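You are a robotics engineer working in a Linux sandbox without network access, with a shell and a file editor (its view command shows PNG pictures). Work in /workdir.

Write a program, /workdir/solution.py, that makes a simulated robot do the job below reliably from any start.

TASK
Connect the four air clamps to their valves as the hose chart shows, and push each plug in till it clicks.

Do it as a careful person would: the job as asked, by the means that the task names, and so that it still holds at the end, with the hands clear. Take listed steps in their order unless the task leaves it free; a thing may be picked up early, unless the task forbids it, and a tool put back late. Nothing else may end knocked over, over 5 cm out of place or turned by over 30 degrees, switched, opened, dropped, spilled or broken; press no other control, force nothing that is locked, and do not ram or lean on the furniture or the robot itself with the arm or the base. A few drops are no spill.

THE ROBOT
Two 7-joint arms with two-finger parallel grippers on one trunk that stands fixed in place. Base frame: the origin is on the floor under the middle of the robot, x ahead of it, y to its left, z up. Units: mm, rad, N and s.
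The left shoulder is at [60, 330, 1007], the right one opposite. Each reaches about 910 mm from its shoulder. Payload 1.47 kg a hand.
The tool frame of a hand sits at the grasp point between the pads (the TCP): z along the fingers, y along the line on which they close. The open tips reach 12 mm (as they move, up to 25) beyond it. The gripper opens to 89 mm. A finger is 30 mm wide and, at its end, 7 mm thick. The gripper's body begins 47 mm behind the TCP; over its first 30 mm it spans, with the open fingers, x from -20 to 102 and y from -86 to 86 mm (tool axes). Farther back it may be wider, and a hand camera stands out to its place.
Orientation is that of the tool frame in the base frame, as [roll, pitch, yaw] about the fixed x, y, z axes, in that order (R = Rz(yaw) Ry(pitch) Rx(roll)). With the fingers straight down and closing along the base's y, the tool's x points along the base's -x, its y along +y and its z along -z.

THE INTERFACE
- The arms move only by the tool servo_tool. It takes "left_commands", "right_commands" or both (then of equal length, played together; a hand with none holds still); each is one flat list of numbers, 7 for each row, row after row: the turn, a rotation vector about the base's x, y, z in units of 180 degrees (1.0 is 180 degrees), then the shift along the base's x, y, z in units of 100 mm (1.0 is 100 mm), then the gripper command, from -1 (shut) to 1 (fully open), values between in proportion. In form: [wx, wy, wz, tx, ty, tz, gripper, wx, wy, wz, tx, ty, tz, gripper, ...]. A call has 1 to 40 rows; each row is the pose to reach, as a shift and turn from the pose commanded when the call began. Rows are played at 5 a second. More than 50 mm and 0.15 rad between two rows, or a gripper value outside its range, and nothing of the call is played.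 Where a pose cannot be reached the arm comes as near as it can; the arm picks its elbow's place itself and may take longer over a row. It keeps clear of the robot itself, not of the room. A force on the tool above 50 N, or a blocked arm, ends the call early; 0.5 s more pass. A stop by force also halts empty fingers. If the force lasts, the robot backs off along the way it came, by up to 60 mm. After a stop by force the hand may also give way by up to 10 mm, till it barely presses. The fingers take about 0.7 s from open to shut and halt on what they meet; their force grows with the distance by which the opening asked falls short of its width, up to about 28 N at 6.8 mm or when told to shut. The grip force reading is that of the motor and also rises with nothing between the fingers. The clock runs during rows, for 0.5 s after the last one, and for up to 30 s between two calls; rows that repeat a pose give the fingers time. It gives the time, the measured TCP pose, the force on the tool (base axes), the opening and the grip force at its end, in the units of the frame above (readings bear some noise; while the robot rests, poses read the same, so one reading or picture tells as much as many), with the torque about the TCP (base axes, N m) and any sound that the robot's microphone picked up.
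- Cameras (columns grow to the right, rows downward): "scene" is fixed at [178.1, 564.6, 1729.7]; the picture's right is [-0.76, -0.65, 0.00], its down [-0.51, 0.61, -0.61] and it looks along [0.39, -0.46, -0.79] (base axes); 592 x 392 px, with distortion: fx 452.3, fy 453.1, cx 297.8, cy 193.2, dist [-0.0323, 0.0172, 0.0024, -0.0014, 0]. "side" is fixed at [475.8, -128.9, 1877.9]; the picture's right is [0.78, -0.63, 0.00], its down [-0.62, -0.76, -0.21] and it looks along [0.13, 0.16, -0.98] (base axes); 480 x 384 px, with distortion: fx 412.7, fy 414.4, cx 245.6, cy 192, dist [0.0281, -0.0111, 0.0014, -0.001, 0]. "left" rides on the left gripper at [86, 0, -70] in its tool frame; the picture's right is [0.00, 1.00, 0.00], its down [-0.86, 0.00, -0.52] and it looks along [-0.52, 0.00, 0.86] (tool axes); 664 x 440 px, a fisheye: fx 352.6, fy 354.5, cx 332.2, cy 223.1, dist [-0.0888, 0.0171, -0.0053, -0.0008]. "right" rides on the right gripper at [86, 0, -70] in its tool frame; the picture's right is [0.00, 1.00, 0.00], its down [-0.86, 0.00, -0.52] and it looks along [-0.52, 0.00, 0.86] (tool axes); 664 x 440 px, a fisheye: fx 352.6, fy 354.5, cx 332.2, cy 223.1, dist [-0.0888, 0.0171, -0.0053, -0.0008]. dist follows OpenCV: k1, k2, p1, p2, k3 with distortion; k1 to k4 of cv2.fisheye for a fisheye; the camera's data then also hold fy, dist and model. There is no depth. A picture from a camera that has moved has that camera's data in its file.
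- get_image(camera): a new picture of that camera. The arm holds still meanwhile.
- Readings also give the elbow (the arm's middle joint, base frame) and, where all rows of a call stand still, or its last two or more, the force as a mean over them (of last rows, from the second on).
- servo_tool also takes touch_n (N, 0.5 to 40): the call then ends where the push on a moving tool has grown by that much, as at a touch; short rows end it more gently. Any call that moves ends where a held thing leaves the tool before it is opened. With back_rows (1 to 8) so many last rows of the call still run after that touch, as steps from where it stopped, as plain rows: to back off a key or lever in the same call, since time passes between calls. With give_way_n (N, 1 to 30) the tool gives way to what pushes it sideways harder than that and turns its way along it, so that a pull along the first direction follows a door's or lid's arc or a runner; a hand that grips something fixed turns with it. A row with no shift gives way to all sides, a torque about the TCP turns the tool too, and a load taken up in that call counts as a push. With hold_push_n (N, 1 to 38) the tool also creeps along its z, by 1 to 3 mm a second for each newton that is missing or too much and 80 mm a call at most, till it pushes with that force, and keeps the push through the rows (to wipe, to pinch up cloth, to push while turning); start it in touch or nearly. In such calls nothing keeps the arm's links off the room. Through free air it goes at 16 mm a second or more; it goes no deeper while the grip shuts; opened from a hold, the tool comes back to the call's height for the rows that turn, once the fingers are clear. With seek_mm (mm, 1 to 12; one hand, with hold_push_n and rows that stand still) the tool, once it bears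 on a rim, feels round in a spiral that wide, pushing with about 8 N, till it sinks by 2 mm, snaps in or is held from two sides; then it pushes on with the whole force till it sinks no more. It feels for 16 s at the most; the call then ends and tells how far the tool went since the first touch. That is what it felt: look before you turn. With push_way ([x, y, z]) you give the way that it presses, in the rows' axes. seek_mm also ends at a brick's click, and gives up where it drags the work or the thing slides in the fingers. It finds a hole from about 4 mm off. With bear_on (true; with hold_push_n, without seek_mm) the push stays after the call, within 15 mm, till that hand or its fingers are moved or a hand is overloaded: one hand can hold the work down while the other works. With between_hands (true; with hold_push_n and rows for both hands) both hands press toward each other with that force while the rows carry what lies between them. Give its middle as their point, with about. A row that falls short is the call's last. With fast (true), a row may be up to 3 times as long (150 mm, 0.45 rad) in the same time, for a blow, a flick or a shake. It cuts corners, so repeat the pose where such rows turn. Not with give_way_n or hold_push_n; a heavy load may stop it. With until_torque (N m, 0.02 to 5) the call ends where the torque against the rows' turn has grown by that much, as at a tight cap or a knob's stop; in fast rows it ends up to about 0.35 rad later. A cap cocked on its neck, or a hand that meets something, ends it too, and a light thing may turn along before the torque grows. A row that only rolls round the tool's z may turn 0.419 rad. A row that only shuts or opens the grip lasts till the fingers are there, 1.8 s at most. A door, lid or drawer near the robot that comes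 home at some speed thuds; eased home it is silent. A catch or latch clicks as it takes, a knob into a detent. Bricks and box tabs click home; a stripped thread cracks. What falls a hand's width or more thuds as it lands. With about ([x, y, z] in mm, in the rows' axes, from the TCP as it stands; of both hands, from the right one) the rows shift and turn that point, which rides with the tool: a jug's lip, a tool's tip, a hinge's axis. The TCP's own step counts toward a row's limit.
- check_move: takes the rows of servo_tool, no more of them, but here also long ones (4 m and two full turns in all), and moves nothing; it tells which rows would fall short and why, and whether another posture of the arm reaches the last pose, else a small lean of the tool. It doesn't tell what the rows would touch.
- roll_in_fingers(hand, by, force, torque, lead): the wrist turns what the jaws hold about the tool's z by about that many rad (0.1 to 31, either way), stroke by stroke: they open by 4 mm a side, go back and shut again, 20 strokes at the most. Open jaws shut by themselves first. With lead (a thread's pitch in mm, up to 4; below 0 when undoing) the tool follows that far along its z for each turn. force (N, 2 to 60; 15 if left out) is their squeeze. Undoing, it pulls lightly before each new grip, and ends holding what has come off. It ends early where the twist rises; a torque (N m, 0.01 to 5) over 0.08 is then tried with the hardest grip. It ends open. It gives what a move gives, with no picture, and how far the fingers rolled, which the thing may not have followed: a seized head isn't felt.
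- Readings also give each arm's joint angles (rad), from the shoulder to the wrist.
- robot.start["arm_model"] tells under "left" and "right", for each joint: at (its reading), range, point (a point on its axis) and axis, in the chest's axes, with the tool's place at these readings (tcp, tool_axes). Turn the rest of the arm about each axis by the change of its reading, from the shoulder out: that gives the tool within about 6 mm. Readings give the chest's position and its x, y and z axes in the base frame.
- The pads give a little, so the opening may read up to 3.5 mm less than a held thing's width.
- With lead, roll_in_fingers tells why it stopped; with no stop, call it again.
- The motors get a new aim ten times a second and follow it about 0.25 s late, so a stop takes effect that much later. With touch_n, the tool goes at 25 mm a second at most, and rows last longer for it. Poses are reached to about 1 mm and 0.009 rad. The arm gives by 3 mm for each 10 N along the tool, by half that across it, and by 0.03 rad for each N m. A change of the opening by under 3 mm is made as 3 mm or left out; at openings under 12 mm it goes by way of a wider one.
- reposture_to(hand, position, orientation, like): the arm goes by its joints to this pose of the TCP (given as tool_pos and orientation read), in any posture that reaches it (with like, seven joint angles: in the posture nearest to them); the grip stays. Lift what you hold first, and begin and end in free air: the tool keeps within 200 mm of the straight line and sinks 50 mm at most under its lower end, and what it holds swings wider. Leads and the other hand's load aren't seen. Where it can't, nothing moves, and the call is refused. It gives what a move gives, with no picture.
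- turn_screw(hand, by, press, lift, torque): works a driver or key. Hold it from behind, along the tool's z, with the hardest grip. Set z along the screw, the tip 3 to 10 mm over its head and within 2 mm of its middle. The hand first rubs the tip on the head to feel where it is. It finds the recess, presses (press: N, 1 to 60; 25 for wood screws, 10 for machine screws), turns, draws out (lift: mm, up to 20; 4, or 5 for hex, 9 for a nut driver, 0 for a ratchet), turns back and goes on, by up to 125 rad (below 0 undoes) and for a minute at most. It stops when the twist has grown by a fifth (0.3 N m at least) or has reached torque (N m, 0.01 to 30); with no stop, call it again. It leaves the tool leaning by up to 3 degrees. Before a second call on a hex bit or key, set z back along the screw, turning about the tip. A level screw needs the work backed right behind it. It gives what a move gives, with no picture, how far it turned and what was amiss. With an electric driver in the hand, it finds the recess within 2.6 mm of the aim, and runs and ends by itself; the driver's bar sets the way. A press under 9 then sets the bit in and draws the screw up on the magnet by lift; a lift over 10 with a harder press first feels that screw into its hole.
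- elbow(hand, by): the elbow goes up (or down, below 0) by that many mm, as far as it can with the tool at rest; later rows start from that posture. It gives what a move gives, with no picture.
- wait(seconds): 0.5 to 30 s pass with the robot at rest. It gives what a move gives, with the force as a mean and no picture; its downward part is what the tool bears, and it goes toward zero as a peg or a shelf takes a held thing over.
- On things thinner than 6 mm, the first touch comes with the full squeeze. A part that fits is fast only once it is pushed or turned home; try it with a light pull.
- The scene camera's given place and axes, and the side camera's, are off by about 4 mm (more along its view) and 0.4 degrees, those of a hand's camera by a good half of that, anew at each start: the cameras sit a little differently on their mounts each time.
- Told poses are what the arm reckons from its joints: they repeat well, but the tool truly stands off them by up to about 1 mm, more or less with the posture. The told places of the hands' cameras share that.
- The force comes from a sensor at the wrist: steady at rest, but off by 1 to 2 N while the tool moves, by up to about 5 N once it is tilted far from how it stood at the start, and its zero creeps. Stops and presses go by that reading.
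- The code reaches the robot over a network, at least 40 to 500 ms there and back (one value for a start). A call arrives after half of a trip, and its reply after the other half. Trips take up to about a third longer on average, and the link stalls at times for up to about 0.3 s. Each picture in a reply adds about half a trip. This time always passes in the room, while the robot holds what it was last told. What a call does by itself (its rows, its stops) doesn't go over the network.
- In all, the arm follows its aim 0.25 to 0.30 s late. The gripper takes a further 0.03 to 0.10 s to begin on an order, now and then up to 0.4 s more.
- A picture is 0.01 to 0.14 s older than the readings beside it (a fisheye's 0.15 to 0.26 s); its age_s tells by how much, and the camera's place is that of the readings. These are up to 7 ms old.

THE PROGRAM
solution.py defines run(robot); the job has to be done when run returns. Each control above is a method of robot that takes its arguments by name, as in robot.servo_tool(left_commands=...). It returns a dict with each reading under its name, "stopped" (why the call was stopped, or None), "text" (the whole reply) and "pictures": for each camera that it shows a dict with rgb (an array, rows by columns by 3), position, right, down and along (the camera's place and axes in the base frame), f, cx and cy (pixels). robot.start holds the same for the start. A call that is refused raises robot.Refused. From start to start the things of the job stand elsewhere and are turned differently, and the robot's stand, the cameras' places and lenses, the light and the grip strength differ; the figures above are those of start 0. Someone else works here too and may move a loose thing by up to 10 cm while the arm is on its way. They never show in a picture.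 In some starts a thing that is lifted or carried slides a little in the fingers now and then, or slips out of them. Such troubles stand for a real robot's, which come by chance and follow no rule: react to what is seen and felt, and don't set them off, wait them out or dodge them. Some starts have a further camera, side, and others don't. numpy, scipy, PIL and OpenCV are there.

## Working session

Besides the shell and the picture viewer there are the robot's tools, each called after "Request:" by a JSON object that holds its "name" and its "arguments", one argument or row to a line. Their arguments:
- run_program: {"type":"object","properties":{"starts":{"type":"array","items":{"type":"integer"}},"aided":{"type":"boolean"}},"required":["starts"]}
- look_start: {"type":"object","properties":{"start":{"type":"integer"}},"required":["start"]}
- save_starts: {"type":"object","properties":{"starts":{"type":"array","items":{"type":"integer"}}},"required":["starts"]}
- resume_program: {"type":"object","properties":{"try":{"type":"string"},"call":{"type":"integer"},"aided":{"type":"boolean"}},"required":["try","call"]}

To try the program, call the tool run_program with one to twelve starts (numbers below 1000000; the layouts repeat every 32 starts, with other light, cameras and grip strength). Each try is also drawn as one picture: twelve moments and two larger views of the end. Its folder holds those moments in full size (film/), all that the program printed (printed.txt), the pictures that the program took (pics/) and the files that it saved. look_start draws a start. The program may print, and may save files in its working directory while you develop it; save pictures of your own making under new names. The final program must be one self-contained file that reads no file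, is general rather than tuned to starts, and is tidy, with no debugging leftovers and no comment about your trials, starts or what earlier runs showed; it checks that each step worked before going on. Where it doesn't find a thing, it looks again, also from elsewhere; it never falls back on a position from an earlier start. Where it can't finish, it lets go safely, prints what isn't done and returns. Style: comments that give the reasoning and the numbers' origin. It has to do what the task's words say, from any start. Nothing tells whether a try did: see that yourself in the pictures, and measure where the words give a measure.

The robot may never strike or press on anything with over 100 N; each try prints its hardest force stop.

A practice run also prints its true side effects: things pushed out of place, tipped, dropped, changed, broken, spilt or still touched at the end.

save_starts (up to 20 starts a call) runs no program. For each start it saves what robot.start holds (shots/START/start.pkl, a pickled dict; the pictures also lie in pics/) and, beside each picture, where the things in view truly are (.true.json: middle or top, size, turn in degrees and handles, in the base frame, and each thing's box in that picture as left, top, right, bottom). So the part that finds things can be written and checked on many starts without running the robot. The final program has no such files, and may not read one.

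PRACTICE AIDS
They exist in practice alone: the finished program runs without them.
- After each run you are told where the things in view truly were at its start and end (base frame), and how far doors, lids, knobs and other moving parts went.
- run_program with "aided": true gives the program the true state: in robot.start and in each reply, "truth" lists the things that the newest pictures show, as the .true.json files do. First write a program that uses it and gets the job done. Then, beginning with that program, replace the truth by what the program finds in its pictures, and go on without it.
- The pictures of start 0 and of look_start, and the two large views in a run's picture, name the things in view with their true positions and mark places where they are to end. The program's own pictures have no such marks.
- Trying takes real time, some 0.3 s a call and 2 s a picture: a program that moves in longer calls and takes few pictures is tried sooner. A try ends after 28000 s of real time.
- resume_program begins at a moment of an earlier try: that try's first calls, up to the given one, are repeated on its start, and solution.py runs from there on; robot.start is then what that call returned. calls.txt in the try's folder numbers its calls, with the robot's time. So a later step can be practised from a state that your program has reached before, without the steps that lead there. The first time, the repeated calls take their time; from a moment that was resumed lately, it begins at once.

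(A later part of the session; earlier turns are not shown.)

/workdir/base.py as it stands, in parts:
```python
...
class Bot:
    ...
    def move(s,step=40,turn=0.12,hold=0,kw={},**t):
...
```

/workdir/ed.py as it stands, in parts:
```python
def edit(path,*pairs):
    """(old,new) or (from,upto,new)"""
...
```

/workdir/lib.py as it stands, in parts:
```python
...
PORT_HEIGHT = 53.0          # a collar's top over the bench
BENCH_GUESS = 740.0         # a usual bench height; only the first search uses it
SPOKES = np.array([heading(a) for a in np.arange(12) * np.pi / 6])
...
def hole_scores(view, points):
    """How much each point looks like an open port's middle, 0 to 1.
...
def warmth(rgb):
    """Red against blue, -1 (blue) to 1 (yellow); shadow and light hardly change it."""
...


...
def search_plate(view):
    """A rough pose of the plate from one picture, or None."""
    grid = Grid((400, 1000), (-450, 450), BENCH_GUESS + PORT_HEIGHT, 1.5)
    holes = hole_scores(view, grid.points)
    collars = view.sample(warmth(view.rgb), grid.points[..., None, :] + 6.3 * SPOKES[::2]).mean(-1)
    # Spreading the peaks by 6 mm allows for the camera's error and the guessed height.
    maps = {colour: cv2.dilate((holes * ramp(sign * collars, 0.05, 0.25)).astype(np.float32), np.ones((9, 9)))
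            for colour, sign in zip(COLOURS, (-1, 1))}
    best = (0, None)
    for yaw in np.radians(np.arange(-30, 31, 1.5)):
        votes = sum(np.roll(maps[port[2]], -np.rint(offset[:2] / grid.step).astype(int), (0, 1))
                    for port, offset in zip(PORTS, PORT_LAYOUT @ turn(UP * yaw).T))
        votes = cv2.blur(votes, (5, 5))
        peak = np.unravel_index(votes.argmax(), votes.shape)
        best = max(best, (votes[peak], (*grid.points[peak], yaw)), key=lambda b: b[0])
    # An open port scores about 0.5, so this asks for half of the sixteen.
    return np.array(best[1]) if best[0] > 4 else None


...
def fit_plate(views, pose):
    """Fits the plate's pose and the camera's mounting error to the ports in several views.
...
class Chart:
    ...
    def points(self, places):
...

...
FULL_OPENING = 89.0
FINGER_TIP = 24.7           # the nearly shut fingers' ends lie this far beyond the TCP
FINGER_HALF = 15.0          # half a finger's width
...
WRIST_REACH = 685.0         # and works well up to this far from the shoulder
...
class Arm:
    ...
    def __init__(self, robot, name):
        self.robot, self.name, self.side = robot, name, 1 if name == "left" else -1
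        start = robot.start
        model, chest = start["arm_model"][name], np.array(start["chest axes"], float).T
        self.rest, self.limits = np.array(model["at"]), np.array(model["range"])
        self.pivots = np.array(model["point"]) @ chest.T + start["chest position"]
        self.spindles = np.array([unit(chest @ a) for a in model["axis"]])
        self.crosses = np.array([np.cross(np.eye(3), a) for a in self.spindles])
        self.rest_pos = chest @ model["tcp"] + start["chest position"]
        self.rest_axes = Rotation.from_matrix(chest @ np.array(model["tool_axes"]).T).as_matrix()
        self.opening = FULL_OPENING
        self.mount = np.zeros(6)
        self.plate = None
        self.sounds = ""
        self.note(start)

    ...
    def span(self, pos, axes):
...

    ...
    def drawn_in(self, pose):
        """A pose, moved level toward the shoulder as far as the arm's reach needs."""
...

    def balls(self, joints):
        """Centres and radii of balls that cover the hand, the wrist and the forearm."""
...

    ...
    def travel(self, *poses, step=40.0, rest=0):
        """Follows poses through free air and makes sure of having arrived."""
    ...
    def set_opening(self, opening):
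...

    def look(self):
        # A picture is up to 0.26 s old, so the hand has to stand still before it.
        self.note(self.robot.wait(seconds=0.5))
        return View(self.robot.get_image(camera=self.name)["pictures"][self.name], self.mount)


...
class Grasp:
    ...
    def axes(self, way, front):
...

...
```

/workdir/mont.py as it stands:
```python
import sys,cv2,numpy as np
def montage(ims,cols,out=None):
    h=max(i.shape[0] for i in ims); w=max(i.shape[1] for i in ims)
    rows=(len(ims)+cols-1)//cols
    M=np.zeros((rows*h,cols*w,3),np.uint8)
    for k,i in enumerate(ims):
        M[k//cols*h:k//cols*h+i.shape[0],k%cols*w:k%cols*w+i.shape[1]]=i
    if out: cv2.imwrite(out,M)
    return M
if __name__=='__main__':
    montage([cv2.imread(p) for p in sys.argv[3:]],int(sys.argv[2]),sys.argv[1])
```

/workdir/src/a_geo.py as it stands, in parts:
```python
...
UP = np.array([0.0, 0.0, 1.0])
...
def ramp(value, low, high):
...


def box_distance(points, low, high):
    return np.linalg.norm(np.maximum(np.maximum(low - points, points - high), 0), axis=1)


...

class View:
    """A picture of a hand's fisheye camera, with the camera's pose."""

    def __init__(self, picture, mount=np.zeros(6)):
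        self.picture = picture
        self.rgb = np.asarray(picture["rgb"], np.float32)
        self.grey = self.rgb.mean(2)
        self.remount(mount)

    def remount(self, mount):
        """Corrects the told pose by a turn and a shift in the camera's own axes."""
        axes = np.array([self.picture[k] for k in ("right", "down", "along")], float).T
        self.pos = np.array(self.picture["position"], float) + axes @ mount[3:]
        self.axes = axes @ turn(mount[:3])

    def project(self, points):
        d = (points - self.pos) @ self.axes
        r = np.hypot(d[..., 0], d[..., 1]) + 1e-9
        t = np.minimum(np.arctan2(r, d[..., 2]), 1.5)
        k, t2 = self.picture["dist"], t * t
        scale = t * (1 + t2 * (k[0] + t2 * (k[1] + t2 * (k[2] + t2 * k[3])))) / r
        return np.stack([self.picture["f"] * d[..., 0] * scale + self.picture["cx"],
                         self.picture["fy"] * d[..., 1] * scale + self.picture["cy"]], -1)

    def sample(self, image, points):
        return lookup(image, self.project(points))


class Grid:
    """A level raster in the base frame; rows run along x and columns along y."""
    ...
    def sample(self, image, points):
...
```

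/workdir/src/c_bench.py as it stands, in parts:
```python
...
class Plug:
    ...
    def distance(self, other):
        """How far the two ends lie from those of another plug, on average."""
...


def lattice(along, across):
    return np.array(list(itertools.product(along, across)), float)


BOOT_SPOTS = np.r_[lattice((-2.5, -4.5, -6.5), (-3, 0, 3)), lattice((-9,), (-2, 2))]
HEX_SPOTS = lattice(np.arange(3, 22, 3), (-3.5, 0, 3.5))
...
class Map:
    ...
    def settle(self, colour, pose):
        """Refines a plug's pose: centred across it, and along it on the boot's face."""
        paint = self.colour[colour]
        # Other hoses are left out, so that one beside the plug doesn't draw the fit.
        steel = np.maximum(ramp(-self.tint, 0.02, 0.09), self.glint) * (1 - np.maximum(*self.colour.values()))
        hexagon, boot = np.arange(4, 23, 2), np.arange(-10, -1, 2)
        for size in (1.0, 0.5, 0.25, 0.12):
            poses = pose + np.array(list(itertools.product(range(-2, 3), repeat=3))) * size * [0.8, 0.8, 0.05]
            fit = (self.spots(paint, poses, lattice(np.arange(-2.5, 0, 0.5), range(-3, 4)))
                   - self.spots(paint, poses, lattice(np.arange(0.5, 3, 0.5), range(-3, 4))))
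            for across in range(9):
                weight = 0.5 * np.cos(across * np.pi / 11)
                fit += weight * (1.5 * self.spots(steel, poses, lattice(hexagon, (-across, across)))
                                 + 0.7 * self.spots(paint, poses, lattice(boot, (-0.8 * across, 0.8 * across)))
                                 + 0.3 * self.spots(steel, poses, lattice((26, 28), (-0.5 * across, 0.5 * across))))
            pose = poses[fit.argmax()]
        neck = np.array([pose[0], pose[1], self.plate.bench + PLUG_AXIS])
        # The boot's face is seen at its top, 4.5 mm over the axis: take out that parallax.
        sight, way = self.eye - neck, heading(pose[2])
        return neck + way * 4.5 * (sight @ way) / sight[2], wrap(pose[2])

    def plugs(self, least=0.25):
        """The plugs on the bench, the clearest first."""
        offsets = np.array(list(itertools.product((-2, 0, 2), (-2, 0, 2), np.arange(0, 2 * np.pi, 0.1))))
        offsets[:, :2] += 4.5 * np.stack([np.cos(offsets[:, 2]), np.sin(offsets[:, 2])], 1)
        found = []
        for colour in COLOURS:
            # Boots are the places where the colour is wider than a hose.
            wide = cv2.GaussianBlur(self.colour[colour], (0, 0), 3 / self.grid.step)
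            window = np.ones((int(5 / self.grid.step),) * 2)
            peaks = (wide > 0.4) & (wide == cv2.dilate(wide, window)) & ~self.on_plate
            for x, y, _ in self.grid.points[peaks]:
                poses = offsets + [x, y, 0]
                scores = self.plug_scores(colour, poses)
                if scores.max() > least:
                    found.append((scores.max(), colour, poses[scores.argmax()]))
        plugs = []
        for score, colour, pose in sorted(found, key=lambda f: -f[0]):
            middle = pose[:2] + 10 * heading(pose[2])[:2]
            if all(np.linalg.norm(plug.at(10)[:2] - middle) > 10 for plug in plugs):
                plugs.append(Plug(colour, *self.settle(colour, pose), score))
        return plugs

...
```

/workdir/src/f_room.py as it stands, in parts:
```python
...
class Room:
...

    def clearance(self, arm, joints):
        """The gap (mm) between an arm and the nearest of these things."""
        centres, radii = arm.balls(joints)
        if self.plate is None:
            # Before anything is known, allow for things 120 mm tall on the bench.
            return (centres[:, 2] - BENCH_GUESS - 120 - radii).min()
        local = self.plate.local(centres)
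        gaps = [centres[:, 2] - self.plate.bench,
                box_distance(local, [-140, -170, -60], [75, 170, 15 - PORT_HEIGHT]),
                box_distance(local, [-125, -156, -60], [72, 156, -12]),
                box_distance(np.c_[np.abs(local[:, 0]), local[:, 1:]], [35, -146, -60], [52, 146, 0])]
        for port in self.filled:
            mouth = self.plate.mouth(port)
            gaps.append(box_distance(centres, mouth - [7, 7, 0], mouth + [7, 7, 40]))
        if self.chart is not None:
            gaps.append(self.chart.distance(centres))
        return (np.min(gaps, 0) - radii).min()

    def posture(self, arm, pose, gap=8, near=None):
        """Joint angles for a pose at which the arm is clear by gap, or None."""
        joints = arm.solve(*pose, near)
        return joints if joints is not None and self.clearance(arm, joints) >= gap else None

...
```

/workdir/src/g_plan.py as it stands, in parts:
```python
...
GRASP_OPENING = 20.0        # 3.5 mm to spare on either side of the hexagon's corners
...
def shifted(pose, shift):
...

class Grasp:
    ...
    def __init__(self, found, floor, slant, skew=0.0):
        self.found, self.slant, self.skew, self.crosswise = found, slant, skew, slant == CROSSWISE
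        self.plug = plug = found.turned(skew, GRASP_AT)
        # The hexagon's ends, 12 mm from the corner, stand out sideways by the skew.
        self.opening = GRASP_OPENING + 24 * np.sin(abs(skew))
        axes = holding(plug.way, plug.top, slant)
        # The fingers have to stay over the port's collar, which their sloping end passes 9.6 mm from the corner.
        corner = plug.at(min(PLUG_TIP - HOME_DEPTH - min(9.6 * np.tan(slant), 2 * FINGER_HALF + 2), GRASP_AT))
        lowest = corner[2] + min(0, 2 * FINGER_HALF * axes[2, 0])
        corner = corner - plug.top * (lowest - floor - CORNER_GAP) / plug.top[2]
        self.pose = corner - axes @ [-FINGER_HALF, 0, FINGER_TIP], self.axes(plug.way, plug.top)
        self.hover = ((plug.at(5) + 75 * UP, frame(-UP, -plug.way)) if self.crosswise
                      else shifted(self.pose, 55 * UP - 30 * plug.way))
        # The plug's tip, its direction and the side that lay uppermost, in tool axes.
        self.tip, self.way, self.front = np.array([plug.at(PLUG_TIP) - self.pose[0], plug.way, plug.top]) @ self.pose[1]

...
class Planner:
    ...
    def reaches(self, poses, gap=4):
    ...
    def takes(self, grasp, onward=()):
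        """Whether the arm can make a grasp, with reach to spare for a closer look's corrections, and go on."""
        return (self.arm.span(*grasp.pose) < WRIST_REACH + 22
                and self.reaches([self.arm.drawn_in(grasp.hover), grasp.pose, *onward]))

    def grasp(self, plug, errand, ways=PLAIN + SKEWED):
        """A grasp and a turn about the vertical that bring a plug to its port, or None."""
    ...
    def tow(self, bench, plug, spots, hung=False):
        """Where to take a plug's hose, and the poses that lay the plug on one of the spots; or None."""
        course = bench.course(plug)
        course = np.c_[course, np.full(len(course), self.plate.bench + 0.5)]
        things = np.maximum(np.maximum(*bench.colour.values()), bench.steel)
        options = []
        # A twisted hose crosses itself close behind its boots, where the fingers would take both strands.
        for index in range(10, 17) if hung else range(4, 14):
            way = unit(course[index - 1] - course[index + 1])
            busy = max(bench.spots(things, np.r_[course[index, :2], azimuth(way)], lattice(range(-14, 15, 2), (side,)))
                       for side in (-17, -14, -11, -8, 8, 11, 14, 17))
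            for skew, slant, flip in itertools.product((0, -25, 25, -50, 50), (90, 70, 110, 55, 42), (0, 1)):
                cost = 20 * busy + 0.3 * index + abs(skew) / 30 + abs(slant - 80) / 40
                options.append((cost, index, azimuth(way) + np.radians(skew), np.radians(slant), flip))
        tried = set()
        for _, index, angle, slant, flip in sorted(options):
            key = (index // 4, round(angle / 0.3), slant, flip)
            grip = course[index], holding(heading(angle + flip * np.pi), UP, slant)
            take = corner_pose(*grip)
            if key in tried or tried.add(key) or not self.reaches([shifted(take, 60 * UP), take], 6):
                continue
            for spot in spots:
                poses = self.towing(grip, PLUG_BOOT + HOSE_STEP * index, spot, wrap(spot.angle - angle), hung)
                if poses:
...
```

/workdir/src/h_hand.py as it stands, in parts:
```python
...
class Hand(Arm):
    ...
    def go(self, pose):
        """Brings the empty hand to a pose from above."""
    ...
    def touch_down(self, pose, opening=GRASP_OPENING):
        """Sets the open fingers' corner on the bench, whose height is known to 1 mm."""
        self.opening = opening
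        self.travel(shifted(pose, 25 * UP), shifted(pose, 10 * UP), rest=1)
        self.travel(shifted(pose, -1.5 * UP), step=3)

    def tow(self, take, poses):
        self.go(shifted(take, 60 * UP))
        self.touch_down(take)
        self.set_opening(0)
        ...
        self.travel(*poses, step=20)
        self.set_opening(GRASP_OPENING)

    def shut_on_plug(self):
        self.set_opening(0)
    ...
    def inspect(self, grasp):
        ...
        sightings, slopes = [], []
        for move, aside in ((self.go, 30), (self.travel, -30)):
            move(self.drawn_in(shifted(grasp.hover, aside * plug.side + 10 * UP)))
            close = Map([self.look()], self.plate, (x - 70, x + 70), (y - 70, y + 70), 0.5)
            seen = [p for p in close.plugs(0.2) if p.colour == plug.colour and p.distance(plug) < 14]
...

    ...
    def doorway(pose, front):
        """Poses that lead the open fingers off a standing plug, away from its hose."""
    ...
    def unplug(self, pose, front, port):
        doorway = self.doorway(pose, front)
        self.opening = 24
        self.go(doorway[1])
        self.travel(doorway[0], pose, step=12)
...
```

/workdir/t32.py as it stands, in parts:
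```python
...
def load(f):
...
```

```bash
cd /workdir && cat > t33.py <<'E'
from t32 import *
def one(a):
    run,h=a
    fs=sorted(glob.glob(f'{run}/pics/*_{h}.png'),key=lambda f:int(f.split('/')[-1].split('_')[0]))[:5]
    V=[View(load(f)) for f in fs]
    def fing(v):
        px=np.r_[v.rgb[310:370,160:195].reshape(-1,3),v.rgb[310:370,470:505].reshape(-1,3)]; return px.mean(0)
    def body(v):
        px=np.r_[v.rgb[432:439,60:130].reshape(-1,3),v.rgb[432:439,535:605].reshape(-1,3)]; return px.mean(0)
    w=lambda c:(c[0]-c[2])/(c[0]+c[2])
    pose=search_plate(V[1]); g=None
    if pose is not None:
        plate,mount,n=fit_plate(V[1:],pose)
        pts=plate.centre+np.array([[x,y,15-53] for x in (-120,-110,-100) for y in (-80,0,80)])@plate.axes.T
        g=np.array([v.sample(v.rgb,pts).mean(0) for v in V[1:]]); g=g[g.sum(1).argmin()]
    return run[5:],h,[round(w(fing(v)),3) for v in V],fing(V[0]).round(),[round(w(body(v)),3) for v in V[:3]],None if g is None else (round(w(g),3),g.round())
runs=sorted(r for p in ('032','034') for r in glob.glob(f'runs/{p}_*'))
with Pool(2) as p: R=p.map(one,[(r,h) for r in runs for h in ('left','right')])
for r in sorted(R,key=lambda r:r[2][0])[::2]+[r for r in R if r[-1] is None]: print(r[0],r[1][0],np.array(r[2]),r[3],np.array(r[4]),r[5] and (float(r[5][0]),r[5][1].tolist()))
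E
python3 t33.py
```

```text
034_start100 r [-0.035 -0.037 -0.035 -0.058 -0.041] [41. 43. 44.] [-0.071 -0.065 -0.069] (-0.07100000232458115, [141.0, 150.0, 163.0])
034_start100 l [ 0.011  0.014  0.007 -0.013  0.009] [39. 37. 38.] [-0.029 -0.027 -0.032] (-0.02199999988079071, [178.0, 178.0, 186.0])
032_start112 r [ 0.012  0.01   0.014 -0.011  0.007] [36. 36. 35.] [-0.035 -0.029 -0.033] (-0.03799999877810478, [128.0, 131.0, 138.0])
032_start102 r [ 0.023  0.021  0.017 -0.001  0.027] [46. 45. 44.] [-0.016 -0.013 -0.014] (-0.027000000700354576, [100.0, 101.0, 106.0])
032_start93 l [0.035 0.04  0.038 0.02  0.048] [45. 44. 42.] [-0.004 -0.003 -0.006] (0.0020000000949949026, [210.0, 210.0, 209.0])
034_start139 r [0.04  0.039 0.045 0.025 0.055] [43. 41. 39.] [0.002 0.006 0.002] (-0.010999999940395355, [168.0, 167.0, 172.0])
034_start97 l [0.048 0.047 0.03  0.017 0.045] [31. 30. 28.] [-0.006 -0.004 -0.008] (-0.017999999225139618, [172.0, 174.0, 179.0])
034_start139 l [0.054 0.06  0.04  0.038 0.058] [34. 32. 31.] [0.008 0.024 0.008] (-0.007000000216066837, [162.0, 160.0, 165.0])
034_start103 r [0.059 0.057 0.067 0.038 0.068] [42. 40. 38.] [0.021 0.024 0.024] (-0.0, [149.0, 147.0, 149.0])
032_start88 r [0.064 0.059 0.057 0.041 0.063] [36. 34. 32.] [0.012 0.017 0.01 ] (0.003000000026077032, [132.0, 129.0, 131.0])
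032_start94 l [0.069 0.074 0.053 0.035 0.066] [37. 35. 32.] [0.03  0.022 0.013] (-0.0, [185.0, 182.0, 185.0])
034_start99 l [0.07  0.074 0.062 0.053 0.08 ] [36. 33. 31.] [0.027 0.027 0.028] (0.008999999612569809, [210.0, 202.0, 207.0])
034_start101 l [0.072 0.09  0.073 0.056 0.091] [32. 30. 28.] [0.04  0.045 0.043] (0.0, [184.0, 180.0, 183.0])
032_start90 l [0.077 0.084 0.072 0.054 0.084] [31. 29. 26.] [0.023 0.023 0.021] (0.004999999888241291, [167.0, 166.0, 166.0])
032_start107 r [0.081 0.072 0.081 0.056 0.079] [34. 32. 29.] [0.042 0.044 0.044] (0.00800000037997961, [163.0, 159.0, 161.0])
034_start134 l [0.088 0.091 0.088 0.062 0.085] [36. 33. 31.] [0.035 0.041 0.036] (0.009999999776482582, [176.0, 172.0, 173.0])
032_start89 r [0.093 0.089 0.093 0.065 0.103] [34. 31. 28.] [0.052 0.048 0.046] (0.029999999329447746, [132.0, 126.0, 124.0])
032_start91 l [0.094 0.103 0.083 0.064 0.086] [45. 41. 37.] [0.037 0.042 0.034] (0.008999999612569809, [194.0, 189.0, 190.0])
032_start89 l [0.098 0.11  0.106 0.086 0.11 ] [45. 41. 37.] [0.049 0.062 0.057] (0.01899999938905239, [209.0, 203.0, 201.0])
032_start106 r [0.104 0.115 0.113 0.105 0.107] [43. 39. 35.] [0.067 0.076 0.063] (0.0430000014603138, [134.0, 126.0, 123.0])
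034_start103 l [0.111 0.119 0.097 0.091 0.112] [40. 34. 32.] [0.076 0.084 0.064] (0.04500000178813934, [194.0, 178.0, 177.0])
034_start99 r [0.113 0.095 0.097 0.085 0.106] [37. 33. 29.] [0.047 0.054 0.042] (0.032999999821186066, [148.0, 138.0, 138.0])
034_start101 r [0.117 0.118 0.121 0.093 0.111] [52. 46. 41.] [0.056 0.06  0.052] (0.04399999976158142, [164.0, 153.0, 151.0])
034_start98 r [0.131 0.123 0.135 0.113 0.135] [47. 42. 36.] [0.092 0.092 0.087] (0.050999999046325684, [172.0, 163.0, 155.0])
034_start134 r [0.169 0.168 0.16  0.181 0.166] [44. 36. 31.] [0.115 0.123 0.11 ] None
```

```bash
cd /workdir && cat > /tmp/e.py <<'E'
from ed import edit
edit('src/a_geo.py',
('''class View:
    """A picture of a hand's fisheye camera, with the camera's pose."""

    def __init__(self, picture, mount=np.zeros(6)):
        self.picture = picture
        self.rgb = np.asarray(picture["rgb"], np.float32)
''','''def white_balance(picture):
    """Gains that take out a hand camera's colour cast, from a picture with the fingers wide open.

    The fingers fill these pixels then. Where steel looks neutral, they read 7 % more red and 5 % less blue than green.
    """
    fingers = np.asarray(picture["rgb"], float)[310:370, np.r_[160:195, 470:505]].mean((0, 1))
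    return np.float32([1.07, 1, 0.95] * (fingers[1] / fingers))


class View:
    """A picture of a hand's fisheye camera, with the camera's pose."""

    def __init__(self, picture, mount=np.zeros(6), gains=1):
        self.picture = picture
        self.rgb = np.asarray(picture["rgb"], np.float32) * gains
'''))
edit('src/b_plate.py',
("ramp(sign * collars, 0.05, 0.25)","ramp(sign * collars, 0, 0.2)"),
("""    # An open port scores about 0.5, so this asks for half of the sixteen.
    return np.array(best[1]) if best[0] > 4 else None""",
"""    # An open port scores about 0.5, so this asks for six of the sixteen; the fit checks the rest.
    return np.array(best[1]) if best[0] > 3 else None"""))
edit('src/e_arm.py',
("        self.mount = np.zeros(6)\n","        self.mount, self.gains = np.zeros(6), None\n"),
("""        return View(self.robot.get_image(camera=self.name)["pictures"][self.name], self.mount)""",
"""        picture = self.robot.get_image(camera=self.name)["pictures"][self.name]
        if self.gains is None:
            self.gains = white_balance(picture)
        return View(picture, self.mount, self.gains)"""))
E
PYTHONPATH=. python3 /tmp/e.py && ./build.sh debug_tail.py && cat > t34.py <<'E'
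from t32 import *
import lib
def one(a):
    run,h,blur,cast=a
    fs=sorted(glob.glob(f'{run}/pics/*_{h}.png'),key=lambda f:int(f.split('/')[-1].split('_')[0]))[1:5]
    P=[load(f) for f in fs]
    for p in P:
        im=p['rgb'].astype(np.float32)*[1+cast,1,1-cast]
        p['rgb']=np.clip(cv2.GaussianBlur(im,(0,0),blur) if blur else im,0,255)
    g=white_balance(P[0]); V=[View(p,gains=g) for p in P]
    pose=search_plate(V[0])
    if pose is None: return run[5:],h,blur,cast,None
    plate,mount,n=fit_plate(V,pose)
    patch=Grid((-1.5,1.6),(-1.5,1.6),0,.5).points.reshape(-1,3)
    hs=[np.median(hole_scores(v,plate.mouths[:,None]+patch).max(1)) for v in V]
    col=V[3].sample(warmth(V[3].rgb),plate.mouths[:,None]+6.3*SPOKES).mean(1)
    return run[5:],h,blur,cast,n,np.round(hs,2).tolist(),'b%.2f y%.2f'%(np.median(col[::2]),np.median(col[1::2])),plate.centre.round(1).tolist()
if __name__=='__main__':
    J=[(f'runs/{r}',h,b,c) for r,h in (('034_start134','right'),('034_start104','right'),('034_start103','left'),('034_start100','right')) for b,c in ((0,0),(0,.12),(0,-.12),(.7,0),(1.1,0),(1.5,0))]
    with Pool(2) as p:
        for r in p.map(one,J): print(*r)
E
python3 t34.py
```

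```text
034_start134 right 0 0 51 [0.44999998807907104, 0.4399999976158142, 0.14000000059604645, 0.46000000834465027] b-0.18 y0.42 [668.4, 30.8, 793.6]
034_start134 right 0 0.12 51 [0.44999998807907104, 0.4399999976158142, 0.14000000059604645, 0.46000000834465027] b-0.18 y0.42 [668.4, 30.8, 793.6]
034_start134 right 0 -0.12 51 [0.44999998807907104, 0.4399999976158142, 0.14000000059604645, 0.46000000834465027] b-0.18 y0.42 [668.4, 30.8, 793.6]
034_start134 right 0.7 0 47 [0.38999998569488525, 0.3799999952316284, 0.07000000029802322, 0.4000000059604645] b-0.17 y0.41 [668.3, 30.9, 793.6]
034_start134 right 1.1 0 38 [0.3100000023841858, 0.3100000023841858, 0.03999999910593033, 0.33000001311302185] b-0.15 y0.41 [668.2, 30.9, 793.6]
034_start134 right 1.5 0 None
034_start104 right 0 0 63 [0.44999998807907104, 0.49000000953674316, 0.5600000023841858, 0.5799999833106995] b-0.17 y0.47 [666.8, 28.9, 794.4]
034_start104 right 0 0.12 63 [0.44999998807907104, 0.49000000953674316, 0.5600000023841858, 0.5799999833106995] b-0.17 y0.47 [666.8, 28.9, 794.4]
034_start104 right 0 -0.12 63 [0.44999998807907104, 0.49000000953674316, 0.5600000023841858, 0.5799999833106995] b-0.17 y0.47 [666.8, 28.9, 794.4]
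034_start104 right 0.7 0 61 [0.3799999952316284, 0.4399999976158142, 0.5099999904632568, 0.5299999713897705] b-0.15 y0.46 [666.8, 28.9, 794.4]
034_start104 right 1.1 0 54 [0.30000001192092896, 0.38999998569488525, 0.44999998807907104, 0.4699999988079071] b-0.14 y0.44 [666.8, 28.9, 794.4]
034_start104 right 1.5 0 None
034_start103 left 0 0 60 [0.47999998927116394, 0.5299999713897705, 0.5199999809265137, 0.5299999713897705] b-0.15 y0.39 [669.5, -121.0, 794.9]
034_start103 left 0 0.12 60 [0.47999998927116394, 0.5299999713897705, 0.5199999809265137, 0.5299999713897705] b-0.15 y0.36 [669.5, -121.0, 794.9]
034_start103 left 0 -0.12 60 [0.47999998927116394, 0.5299999713897705, 0.5199999809265137, 0.5299999713897705] b-0.15 y0.39 [669.5, -121.0, 794.9]
034_start103 left 0.7 0 56 [0.3799999952316284, 0.46000000834465027, 0.4300000071525574, 0.47999998927116394] b-0.14 y0.38 [669.5, -121.0, 794.9]
034_start103 left 1.1 0 44 [0.2800000011920929, 0.3799999952316284, 0.3400000035762787, 0.4000000059604645] b-0.12 y0.37 [669.5, -121.0, 794.9]
034_start103 left 1.5 0 None
034_start100 right 0 0 62 [0.5899999737739563, 0.5899999737739563, 0.6800000071525574, 0.6499999761581421] b-0.23 y0.49 [669.6, -20.6, 793.6]
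034_start100 right 0 0.12 62 [0.5899999737739563, 0.5899999737739563, 0.6800000071525574, 0.6499999761581421] b-0.23 y0.49 [669.6, -20.6, 793.6]
034_start100 right 0 -0.12 62 [0.5899999737739563, 0.5899999737739563, 0.6800000071525574, 0.6499999761581421] b-0.23 y0.49 [669.6, -20.6, 793.6]
034_start100 right 0.7 0 62 [0.5400000214576721, 0.5400000214576721, 0.6399999856948853, 0.6299999952316284] b-0.19 y0.48 [669.6, -20.6, 793.6]
034_start100 right 1.1 0 62 [0.4399999976158142, 0.49000000953674316, 0.5600000023841858, 0.5699999928474426] b-0.15 y0.46 [669.6, -20.6, 793.6]
034_start100 right 1.5 0 59 [0.3400000035762787, 0.4000000059604645, 0.4699999988079071, 0.5] b-0.13 y0.44 [669.6, -20.6, 793.6]
```

Request:
{"name": "save_starts", "arguments": {
  "starts": [1001,1002,1003,1004,1005,1006,1007,1008,1009,1010,1011,1012,1013,1014,1015,1016,1017,1018,1019,1020]
}}

```text
shots/1001: start.pkl, pics/000_scene.true.json, pics/000_right.true.json, pics/000_left.true.json, pics/000_side.true.json
shots/1002: start.pkl, pics/000_scene.true.json, pics/000_right.true.json, pics/000_left.true.json, pics/000_side.true.json
shots/1003: start.pkl, pics/000_scene.true.json, pics/000_right.true.json, pics/000_left.true.json, pics/000_side.true.json
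shots/1004: start.pkl, pics/000_scene.true.json, pics/000_right.true.json, pics/000_left.true.json, pics/000_side.true.json
shots/1005: start.pkl, pics/000_scene.true.json, pics/000_right.true.json, pics/000_left.true.json, pics/000_side.true.json
shots/1006: start.pkl, pics/000_scene.true.json, pics/000_right.true.json, pics/000_left.true.json, pics/000_side.true.json
shots/1007: start.pkl, pics/000_scene.true.json, pics/000_right.true.json, pics/000_left.true.json, pics/000_side.true.json
shots/1008: start.pkl, pics/000_scene.true.json, pics/000_right.true.json, pics/000_left.true.json, pics/000_side.true.json
shots/1009: start.pkl, pics/000_scene.true.json, pics/000_right.true.json, pics/000_left.true.json, pics/000_side.true.json
shots/1010: start.pkl, pics/000_scene.true.json, pics/000_right.true.json, pics/000_left.true.json, pics/000_side.true.json
shots/1011: start.pkl, pics/000_scene.true.json, pics/000_right.true.json, pics/000_left.true.json, pics/000_side.true.json
shots/1012: start.pkl, pics/000_scene.true.json, pics/000_right.true.json, pics/000_left.true.json, pics/000_side.true.json
shots/1013: start.pkl, pics/000_scene.true.json, pics/000_right.true.json, pics/000_left.true.json, pics/000_side.true.json
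shots/1014: start.pkl, pics/000_scene.true.json, pics/000_right.true.json, pics/000_left.true.json, pics/000_side.true.json
shots/1015: start.pkl, pics/000_scene.true.json, pics/000_right.true.json, pics/000_left.true.json, pics/000_side.true.json
shots/1016: start.pkl, pics/000_scene.true.json, pics/000_right.true.json, pics/000_left.true.json, pics/000_side.true.json
shots/1017: start.pkl, pics/000_scene.true.json, pics/000_right.true.json, pics/000_left.true.json, pics/000_side.true.json
shots/1018: start.pkl, pics/000_scene.true.json, pics/000_right.true.json, pics/000_left.true.json, pics/000_side.true.json
shots/1019: start.pkl, pics/000_scene.true.json, pics/000_right.true.json, pics/000_left.true.json, pics/000_side.true.json
shots/1020: start.pkl, pics/000_scene.true.json, pics/000_right.true.json, pics/000_left.true.json, pics/000_side.true.json
```

```bash
cd /workdir && cat > t35.py <<'E'
import glob,cv2,numpy as np,re
from scipy.special import erf
seen={};R=[]
for d in sorted(glob.glob('shots/*'))+sorted(glob.glob('runs/03[024]_*')):
    n=int(re.findall(r'\d+$',d)[0])
    if n in seen: continue
    seen[n]=1
    for h in ('left','right'):
        im=cv2.imread(f'{d}/pics/000_{h}.png')
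        if im is None: continue
        im=im[...,::-1].astype(np.float32); g=im.mean(2)
        f=im[310:370,np.r_[160:195,470:505]].mean((0,1))
        # edge width at the fingers' inner edges
        W=[]
        for v in range(345,385):
            for u0,u1,s in ((190,225,1),(440,475,-1)):
                p=g[v,u0:u1][::s]; dp=np.diff(p); k=dp.argmax()
                if 5<k<len(dp)-6 and p[k+5]-p[k-5]>50: W.append((p[k+5]-p[k-5])/dp[k])
        noise=(g-cv2.medianBlur(g,5))[315:350,170:190].std()
        R.append((n,h[0],(f[0]-f[2])/(f[0]+f[2]),f.mean(),np.median(W)/2.5 if W else np.nan,noise,f[1]/(f[0]+f[2])*2))
A=np.array([r[2:] for r in R]); np.set_printoptions(precision=3,suppress=True)
print(len(R)); print(np.nanpercentile(A,[0,2,10,50,90,98,100],axis=0))
for k in (2,4,5):
    print([(r[0],r[1],round(float(r[k]),2)) for r in sorted([r for r in R if r[k]==r[k]],key=lambda r:-r[k])[:8]])
print([(r[0],r[1],round(float(r[2]),2)) for r in sorted(R,key=lambda r:r[2])[:6]])
print([r for r in R if r[0]==134])
E
python3 t35.py; cat rr.py
```

```text
176
[[-0.043 25.863  0.608  0.54   0.949]
 [-0.021 27.43   0.63   0.583  0.967]
 [ 0.025 31.113  0.714  0.725  0.981]
 [ 0.078 36.911  0.883  1.308  1.   ]
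 [ 0.129 43.653  1.106  2.241  1.023]
 [ 0.148 47.01   1.21   2.516  1.037]
 [ 0.169 49.734  1.253  3.103  1.047]]
[(134, 'r', 0.17), (84, 'r', 0.16), (85, 'l', 0.15), (1011, 'l', 0.15), (1014, 'l', 0.15), (1016, 'r', 0.14), (9, 'l', 0.14), (1014, 'r', 0.14)]
[(134, 'r', 1.25), (1007, 'l', 1.23), (28, 'l', 1.22), (31, 'l', 1.21), (1014, 'r', 1.21), (12, 'l', 1.2), (1006, 'l', 1.2), (104, 'r', 1.2)]
[(1020, 'r', 3.1), (1001, 'l', 2.64), (1013, 'l', 2.56), (5, 'r', 2.54), (8, 'l', 2.49), (96, 'l', 2.47), (10, 'r', 2.44), (88, 'l', 2.42)]
[(25, 'r', -0.04), (100, 'r', -0.04), (20, 'l', -0.03), (19, 'r', -0.02), (6, 'r', -0.02), (31, 'r', -0.01)]
[(134, 'l', np.float32(0.08818905), np.float32(33.38302), np.float32(1.0120665), np.float32(1.3038057), np.float32(0.98584193)), (134, 'r', np.float32(0.16909617), np.float32(36.966904), np.float32(1.2534535), np.float32(0.70816416), np.float32(0.9488428))]
# offline helpers for runs
import glob,json,re,numpy as np,cv2
from geo import load
import lib
from lib import *
np.set_printoptions(precision=2,suppress=True,linewidth=170)
def files(run): return [f for f in sorted(glob.glob(f'runs/{run}/pics/*.png'),key=lambda f:int(f.split('/')[-1].split('_')[0])) if '/000_' not in f]
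def bycall(run):
    c=[int(l.split()[0]) for l in open(f'runs/{run}/calls.txt') if 'get_image' in l]
    return dict(zip(c,files(run)))
def calib(run,h):
    V=[View(load(f)) for f in files(run) if h in f][:4]
    pl,m,n=fit_plate(V,search_plate(V[0])); return pl,m
_cal={}
def survey(run,call):
    B=bycall(run); cs=sorted(B); call=max(c for c in cs if c<=call); f=B[call]; f0=B[cs[cs.index(call)-1]]; h='left' if 'left' in f else 'right'
    if (run,h) not in _cal: _cal[run,h]=calib(run,h)
    pl,m=_cal[run,h]; c=pl.centre; s=1 if h=='left' else -1
    return Map([View(load(x),m) for x in (f0,f)],pl,(c[0]-220,c[0]+300),sorted([c[1],c[1]+620*s]))
def draw(m,k=1.):
    im=np.uint8(np.clip(m.rgb*1.2,0,255))[...,::-1].copy(); im=cv2.resize(im,None,fx=k,fy=k,interpolation=cv2.INTER_CUBIC)[::-1,::-1].copy(); H,W=im.shape[:2]
    def px(p): g=((np.asarray(p)[:2]-m.grid.origin)/m.grid.step+.5)*k; return (int(round(W-g[1]-.5)),int(round(H-g[0]-.5)))
    return im,px
```

```bash
cd /workdir && cat > /tmp/e.py <<'E'
from ed import edit
edit('src/f_room.py',
('''    def clearance(self, arm, joints):''','''    def posture(self''',
'''    def distances(self, points):
        """How far points are from the plate (base, blocks and collars), its standing plugs and the chart."""
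        local = self.plate.local(points)
        gaps = [box_distance(local, [-140, -170, -60], [75, 170, 15 - PORT_HEIGHT]),
                box_distance(local, [-125, -156, -60], [72, 156, -12]),
                box_distance(np.c_[np.abs(local[:, 0]), local[:, 1:]], [35, -146, -60], [52, 146, 0])]
        for port in self.filled:
            mouth = self.plate.mouth(port)
            gaps.append(box_distance(points, mouth - [7, 7, 0], mouth + [7, 7, 40]))
        if self.chart is not None:
            gaps.append(self.chart.distance(points))
        return np.min(gaps, 0)

    def clearance(self, arm, joints):
        """The gap (mm) between an arm, its fingers left out, and the nearest thing."""
        centres, radii = arm.balls(joints)
        if self.plate is None:
            # Before anything is known, allow for things 120 mm tall on the bench.
            return (centres[:, 2] - BENCH_GUESS - 120 - radii).min()
        return (np.minimum(self.distances(centres), centres[:, 2] - self.plate.bench) - radii).min()

    def fingers_fit(self, pose, opening):
        """Whether fingers that are so far open stay off everything but the bench."""
        # The fingers swing as they open, which draws their ends back to 12 mm beyond the TCP.
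        end = np.interp(opening, (0, FULL_OPENING), (FINGER_TIP, 12))
        outside = opening / 2 + 7
        points = lattice(np.linspace(-FINGER_HALF, FINGER_HALF, 3), (-outside, outside), end - np.arange(0, 50, 15))
        return self.distances(pose[0] + points @ pose[1].T).min() > 4

'''))
edit('src/c_bench.py',
('''def lattice(along, across):
    return np.array(list(itertools.product(along, across)), float)


''',''))
edit('src/a_geo.py',
('''def box_distance(''','''def lattice(*ranges):
    return np.array(list(itertools.product(*ranges)), float)


def box_distance('''))
edit('src/c_bench.py',
("np.array(list(itertools.product(range(-2, 3), repeat=3)))","lattice(*[range(-2, 3)] * 3)"),
("np.array(list(itertools.product((-2, 0, 2), (-2, 0, 2), np.arange(0, 2 * np.pi, 0.1))))","lattice((-2, 0, 2), (-2, 0, 2), np.arange(0, 2 * np.pi, 0.1))"))
edit('src/g_plan.py',
("""                      else shifted(self.pose, 55 * UP - 30 * plug.way))
""","""                      else shifted(self.pose, 55 * UP - 30 * plug.way))
        self.looks = [shifted(self.hover, aside * found.side + 10 * UP) for aside in (30, -30)]
"""),
("""        return (self.arm.span(*grasp.pose) < WRIST_REACH + 22
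""","""        return (self.arm.span(*grasp.pose) < WRIST_REACH + 22 and self.room.fingers_fit(grasp.pose, grasp.opening)
                and all(self.room.fingers_fit(self.arm.drawn_in(look), FULL_OPENING) for look in grasp.looks)
"""),
("""            if key in tried or tried.add(key) or not self.reaches([shifted(take, 60 * UP), take], 6):
                continue
""","""            if key in tried or not self.room.fingers_fit(take, GRASP_OPENING):
                continue
            tried.add(key)
            if not self.reaches([shifted(take, 60 * UP), take], 6):
                continue
"""))
edit('src/h_hand.py',
("""        self.opening = opening
        self.travel(shifted(pose, 25 * UP)""","""        self.set_opening(opening)
        self.travel(shifted(pose, 25 * UP)"""),
("""        self.go(shifted(take, 60 * UP))
""","""        self.set_opening(GRASP_OPENING)
        self.go(shifted(take, 60 * UP))
"""),
("""        for move, aside in ((self.go, 30), (self.travel, -30)):
            move(self.drawn_in(shifted(grasp.hover, aside * plug.side + 10 * UP)))
""","""        for move, look in zip((self.go, self.travel), grasp.looks):
            move(self.drawn_in(look))
"""),
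("""        self.opening = 24
        self.go(doorway[1])""","""        self.set_opening(24)
        self.go(doorway[1])"""))
E
PYTHONPATH=. python3 /tmp/e.py && ./build.sh debug_tail.py && python3 -c "import lib" && for s in 96 97 100 101 103 104 120 139; do echo == $s; python3 lg.py 034_start$s | grep -E "TOW|UNPLUG|!| x |NOTHOME" | cut -c1-170; done
```

```text
== 96
 667 #453 B l u195 >V1b/40s40f193 ?/-21 x ?/14 rg b(818,216,-109|0.83) 
 999 #682 F r c0.82 u29 y(727,-324,-94|0.78) C3y- TOW
1031 #698 F r c0.42 y(666,-248,-125|0.87) C3y- TOW
1064 #714 F r c0.63 y(630,-225,-146|0.85) C3y- UNPLUG [pop#719] >V4y/35f160 CHK(13,0.5)
1140 #764 F r c0.71 y(607,-281,-131|0.83) C3y- TOW
1172 #780 F r c0.48 y(631,-225,-139|0.84) C3y- TOW
1197 #796 F r t8 >C3y/86 x x x -5.0/7 rg y(725,-253,-106|0.72) 
== 97
 689 #409 B r >V4y/35s-20f167 5.5/-16 x x x x x x x x x x x x !plug did not go in
1047 #670 B r b(845,-328,108|0.84) V4b@-98- TOW
1077 #686 B r c0.60 b(750,-301,47|0.56) V4b@-103- TOW
== 100
 130 #101 F l c0.61 b(606,314,126|0.67) V3b- TOW
 306 #220 F l fe=None !se's second plug is not in sight
 315 #229 F l fe=None UNPLUG [pop#235] >C1y/35 CHK(3,-0.6)
 388 #279 F l c0.59 y(632,343,120|0.61) V3y- TOW
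 419 #295 F l y(681,269,137|0.74) V3y- TOW
1199 #848 B l c0.54 y(644,177,-60|0.50) V1y@93- TOW
== 101
1151 #717 F l c0.96 u177 y(486,197,-90|0.46) C2y- TOW !shut 0.0 mm o
1179 #732 F l c0.67 y(481,206,159|0.62) C2y- UNPLUG [pop#738] >V1y/35f193 CHK(13,0.7)
1264 #783 F l c0.94 y(623,314,125|0.74) C2y- TOW
1300 #799 F l c0.56 y(630,245,156|0.74) C2y- TOW
1336 #815 F l c0.89 y(661,271,145|0.78) C2y- UNPLUG [pop#820] >V1y/35f193 CHK(13,0.7)
== 103
 461 #298 F r fe=None !se's second plug is not in sight
 473 #307 F r fe=None UNPLUG [pop#313] >C4b/35 CHK(5,-0.5)
 552 #355 F r c0.84 b(628,-443,-98|0.84) V2b- TOW !shut 13.2 mm 
 582 #370 F r c0.83 b(618,-441,-97|0.83) V2b- UNPLUG [pop#376] >C4b/35 CHK(5,-0.5)
 660 #417 F r c0.64 b(620,-444,-98|0.83) V2b- TOW !shut 11.7 mm 
 690 #433 F r c0.99 b(608,-440,-100|0.97) V2b- UNPLUG [pop#439] >C4b/35f167 CHK(5,-0.5)
 770 #480 F r c0.74 b(611,-449,-98|0.89) V2b- TOW
 802 #496 F r c0.44 b(639,-409,-122|0.81) V2b- TOW
 840 #513 F r c0.54 b(588,-404,-141|0.93) V2b- UNPLUG [pop#518] >C4b/35 CHK(5,-0.5)
1078 #662 F r c0.80 y(685,-419,-105|0.78) V2y- TOW
1113 #678 F r c0.42 y(641,-446,-121|0.78) V2y- TOW
1412 #862 B r c1.00 y(569,-389,119|0.65) V4y@-98- TOW
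== 104
 840 #609 B l c0.47 y(822,328,-67|0.77) V1y@93- TOW
1002 #728 B r c0.31 y(767,-219,114|0.77) V4y@-113- TOW
1106 #799 F r c1.00 b(487,-159,-175|0.38) C3b- TOW
== 120
 125 #101 F r t9 >V2y/35 x x -2.7/4 rg y(607,-348,-115|0.69) 
 235 #188 B r >C4b/35 x x x x x x x x x x x x !plug did not go in
 974 #750 B l y(859,329,-106|0.87) V1y@93- TOW
== 139
 330 #210 F l y(638,158,125|0.86) V3y- TOW
 527 #325 F r c0.39 >V2y/35 x x y(610,-443,-125|0.72) 
 715 #443 F r fe=None !se's second plug is not in sight
 728 #452 F r fe=None UNPLUG [pop#458] >C4b/35 x rg CHK(7,0.4)
1350 #844 F l y(728,69,101|0.55) C2y- UNPLUG [pop#849] >V1y/40f200 5.8/-15 CHK(13,0.3)
```

```bash
cd /workdir && awk '/#188 > begin/,/PRINT/' runs/034_start120/log.txt | grep -E "way|sight|errand|inspect|plugs" | cut -c1-150; awk '/#409 > begin/,/PRINT/' runs/034_start97/log.txt | grep -E "way|sight|errand|inspect|plugs" | cut -c1-150; cat sp.py
```

```text
 234.7 #188 plugs (b(652,-321,62|0.91) y(767,-256,86|0.75) b(682,-316,26|0.75) b(842,-106,74|0.68) b(806,-98,75|0.66) y(729,-254,87|0.62))
 239.9 #192 plugs (b(682,-315,26|0.98) b(652,-321,61|0.89) y(728,-256,84|0.25) b(630,-339,160|0.25))
 242.1 #195 plugs (b(683,-316,29|1.00) b(652,-321,59|0.88) y(729,-255,84|0.27) b(632,-341,171|0.23))
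 242.1 #195 < inspect  = b(683,-316,28|0.75)
 246.4 #198 errand C4b front 175 slant 35 skew 0
 257.0 #202 < sight = -0.7/-23.1
 270.7 #211 way [0.4 0.  0. ]
 280.0 #220 way [-0.1  0.1 -0.3]
 290.1 #230 way [-0.1  0.1 -1. ]
 301.9 #243 way [0. 0. 0.]
 312.4 #253 way [-0.1  0.  -0.2]
 321.5 #262 way [-0.1 -0.1 -0.1]
 330.4 #271 way [-0.1  0.   0. ]
 340.3 #281 way [ 0.   0.  -0.1]
 350.6 #292 way [0. 0. 0.]
 359.2 #301 way [ 0.2  0.3 -0.3]
 368.2 #310 way [0.1 0.  0. ]
 380.0 #323 way [0. 0. 0.]
 688.7 #409 plugs (b(840,-329,94|0.83) y(720,-346,96|0.71) b(804,-333,100|0.70) y(761,-340,93|0.66))
 694.0 #413 plugs (b(804,-333,100|0.99) y(719,-346,96|0.80) y(761,-339,92|0.78) y(766,-392,-47|0.21))
 697.2 #416 plugs (y(719,-346,96|0.85) b(804,-333,100|0.81) y(761,-339,93|0.72) y(762,-393,172|0.42) y(727,-387,-11|0.31))
 697.2 #416 < inspect  = y(761,-339,93|0.66)
 702.5 #419 errand V4y front 167 slant 35 skew -20
 713.7 #423 < sight = 5.5/-15.8
 733.1 #436 way [0. 0. 0.]
 747.8 #449 way [0. 0. 0.]
 764.9 #464 way [0. 0. 0.]
 778.6 #476 way [0. 0. 0.]
 793.9 #490 way [0. 0. 0.]
 810.7 #505 way [0. 0. 0.]
 823.6 #516 way [0. 0. 0.]
 834.8 #526 way [0. 0. 0.]
 848.3 #538 way [0. 0. 0.]
 864.9 #553 way [0. 0. 0.]
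 877.5 #564 way [0. 0. 0.]
 888.6 #574 way [0. 0. 0.]
# sp.py out cols run:c0:c1 ... : crops of the hand camera's pictures between calls
import sys,cv2,numpy as np
from rr import bycall
from mont import montage
ims=[]
for a in sys.argv[3:]:
    run,c0,c1=a.split(':')
    for c,f in bycall(run).items():
        if int(c0)<=c<=int(c1):
            im=cv2.imread(f)[150:350,232:432].copy(); cv2.putText(im,'%s#%d'%(run[9:],c),(3,14),0,.45,(0,0,255),1); ims.append(im)
montage(ims,int(sys.argv[2]),sys.argv[1]); print(len(ims))
```

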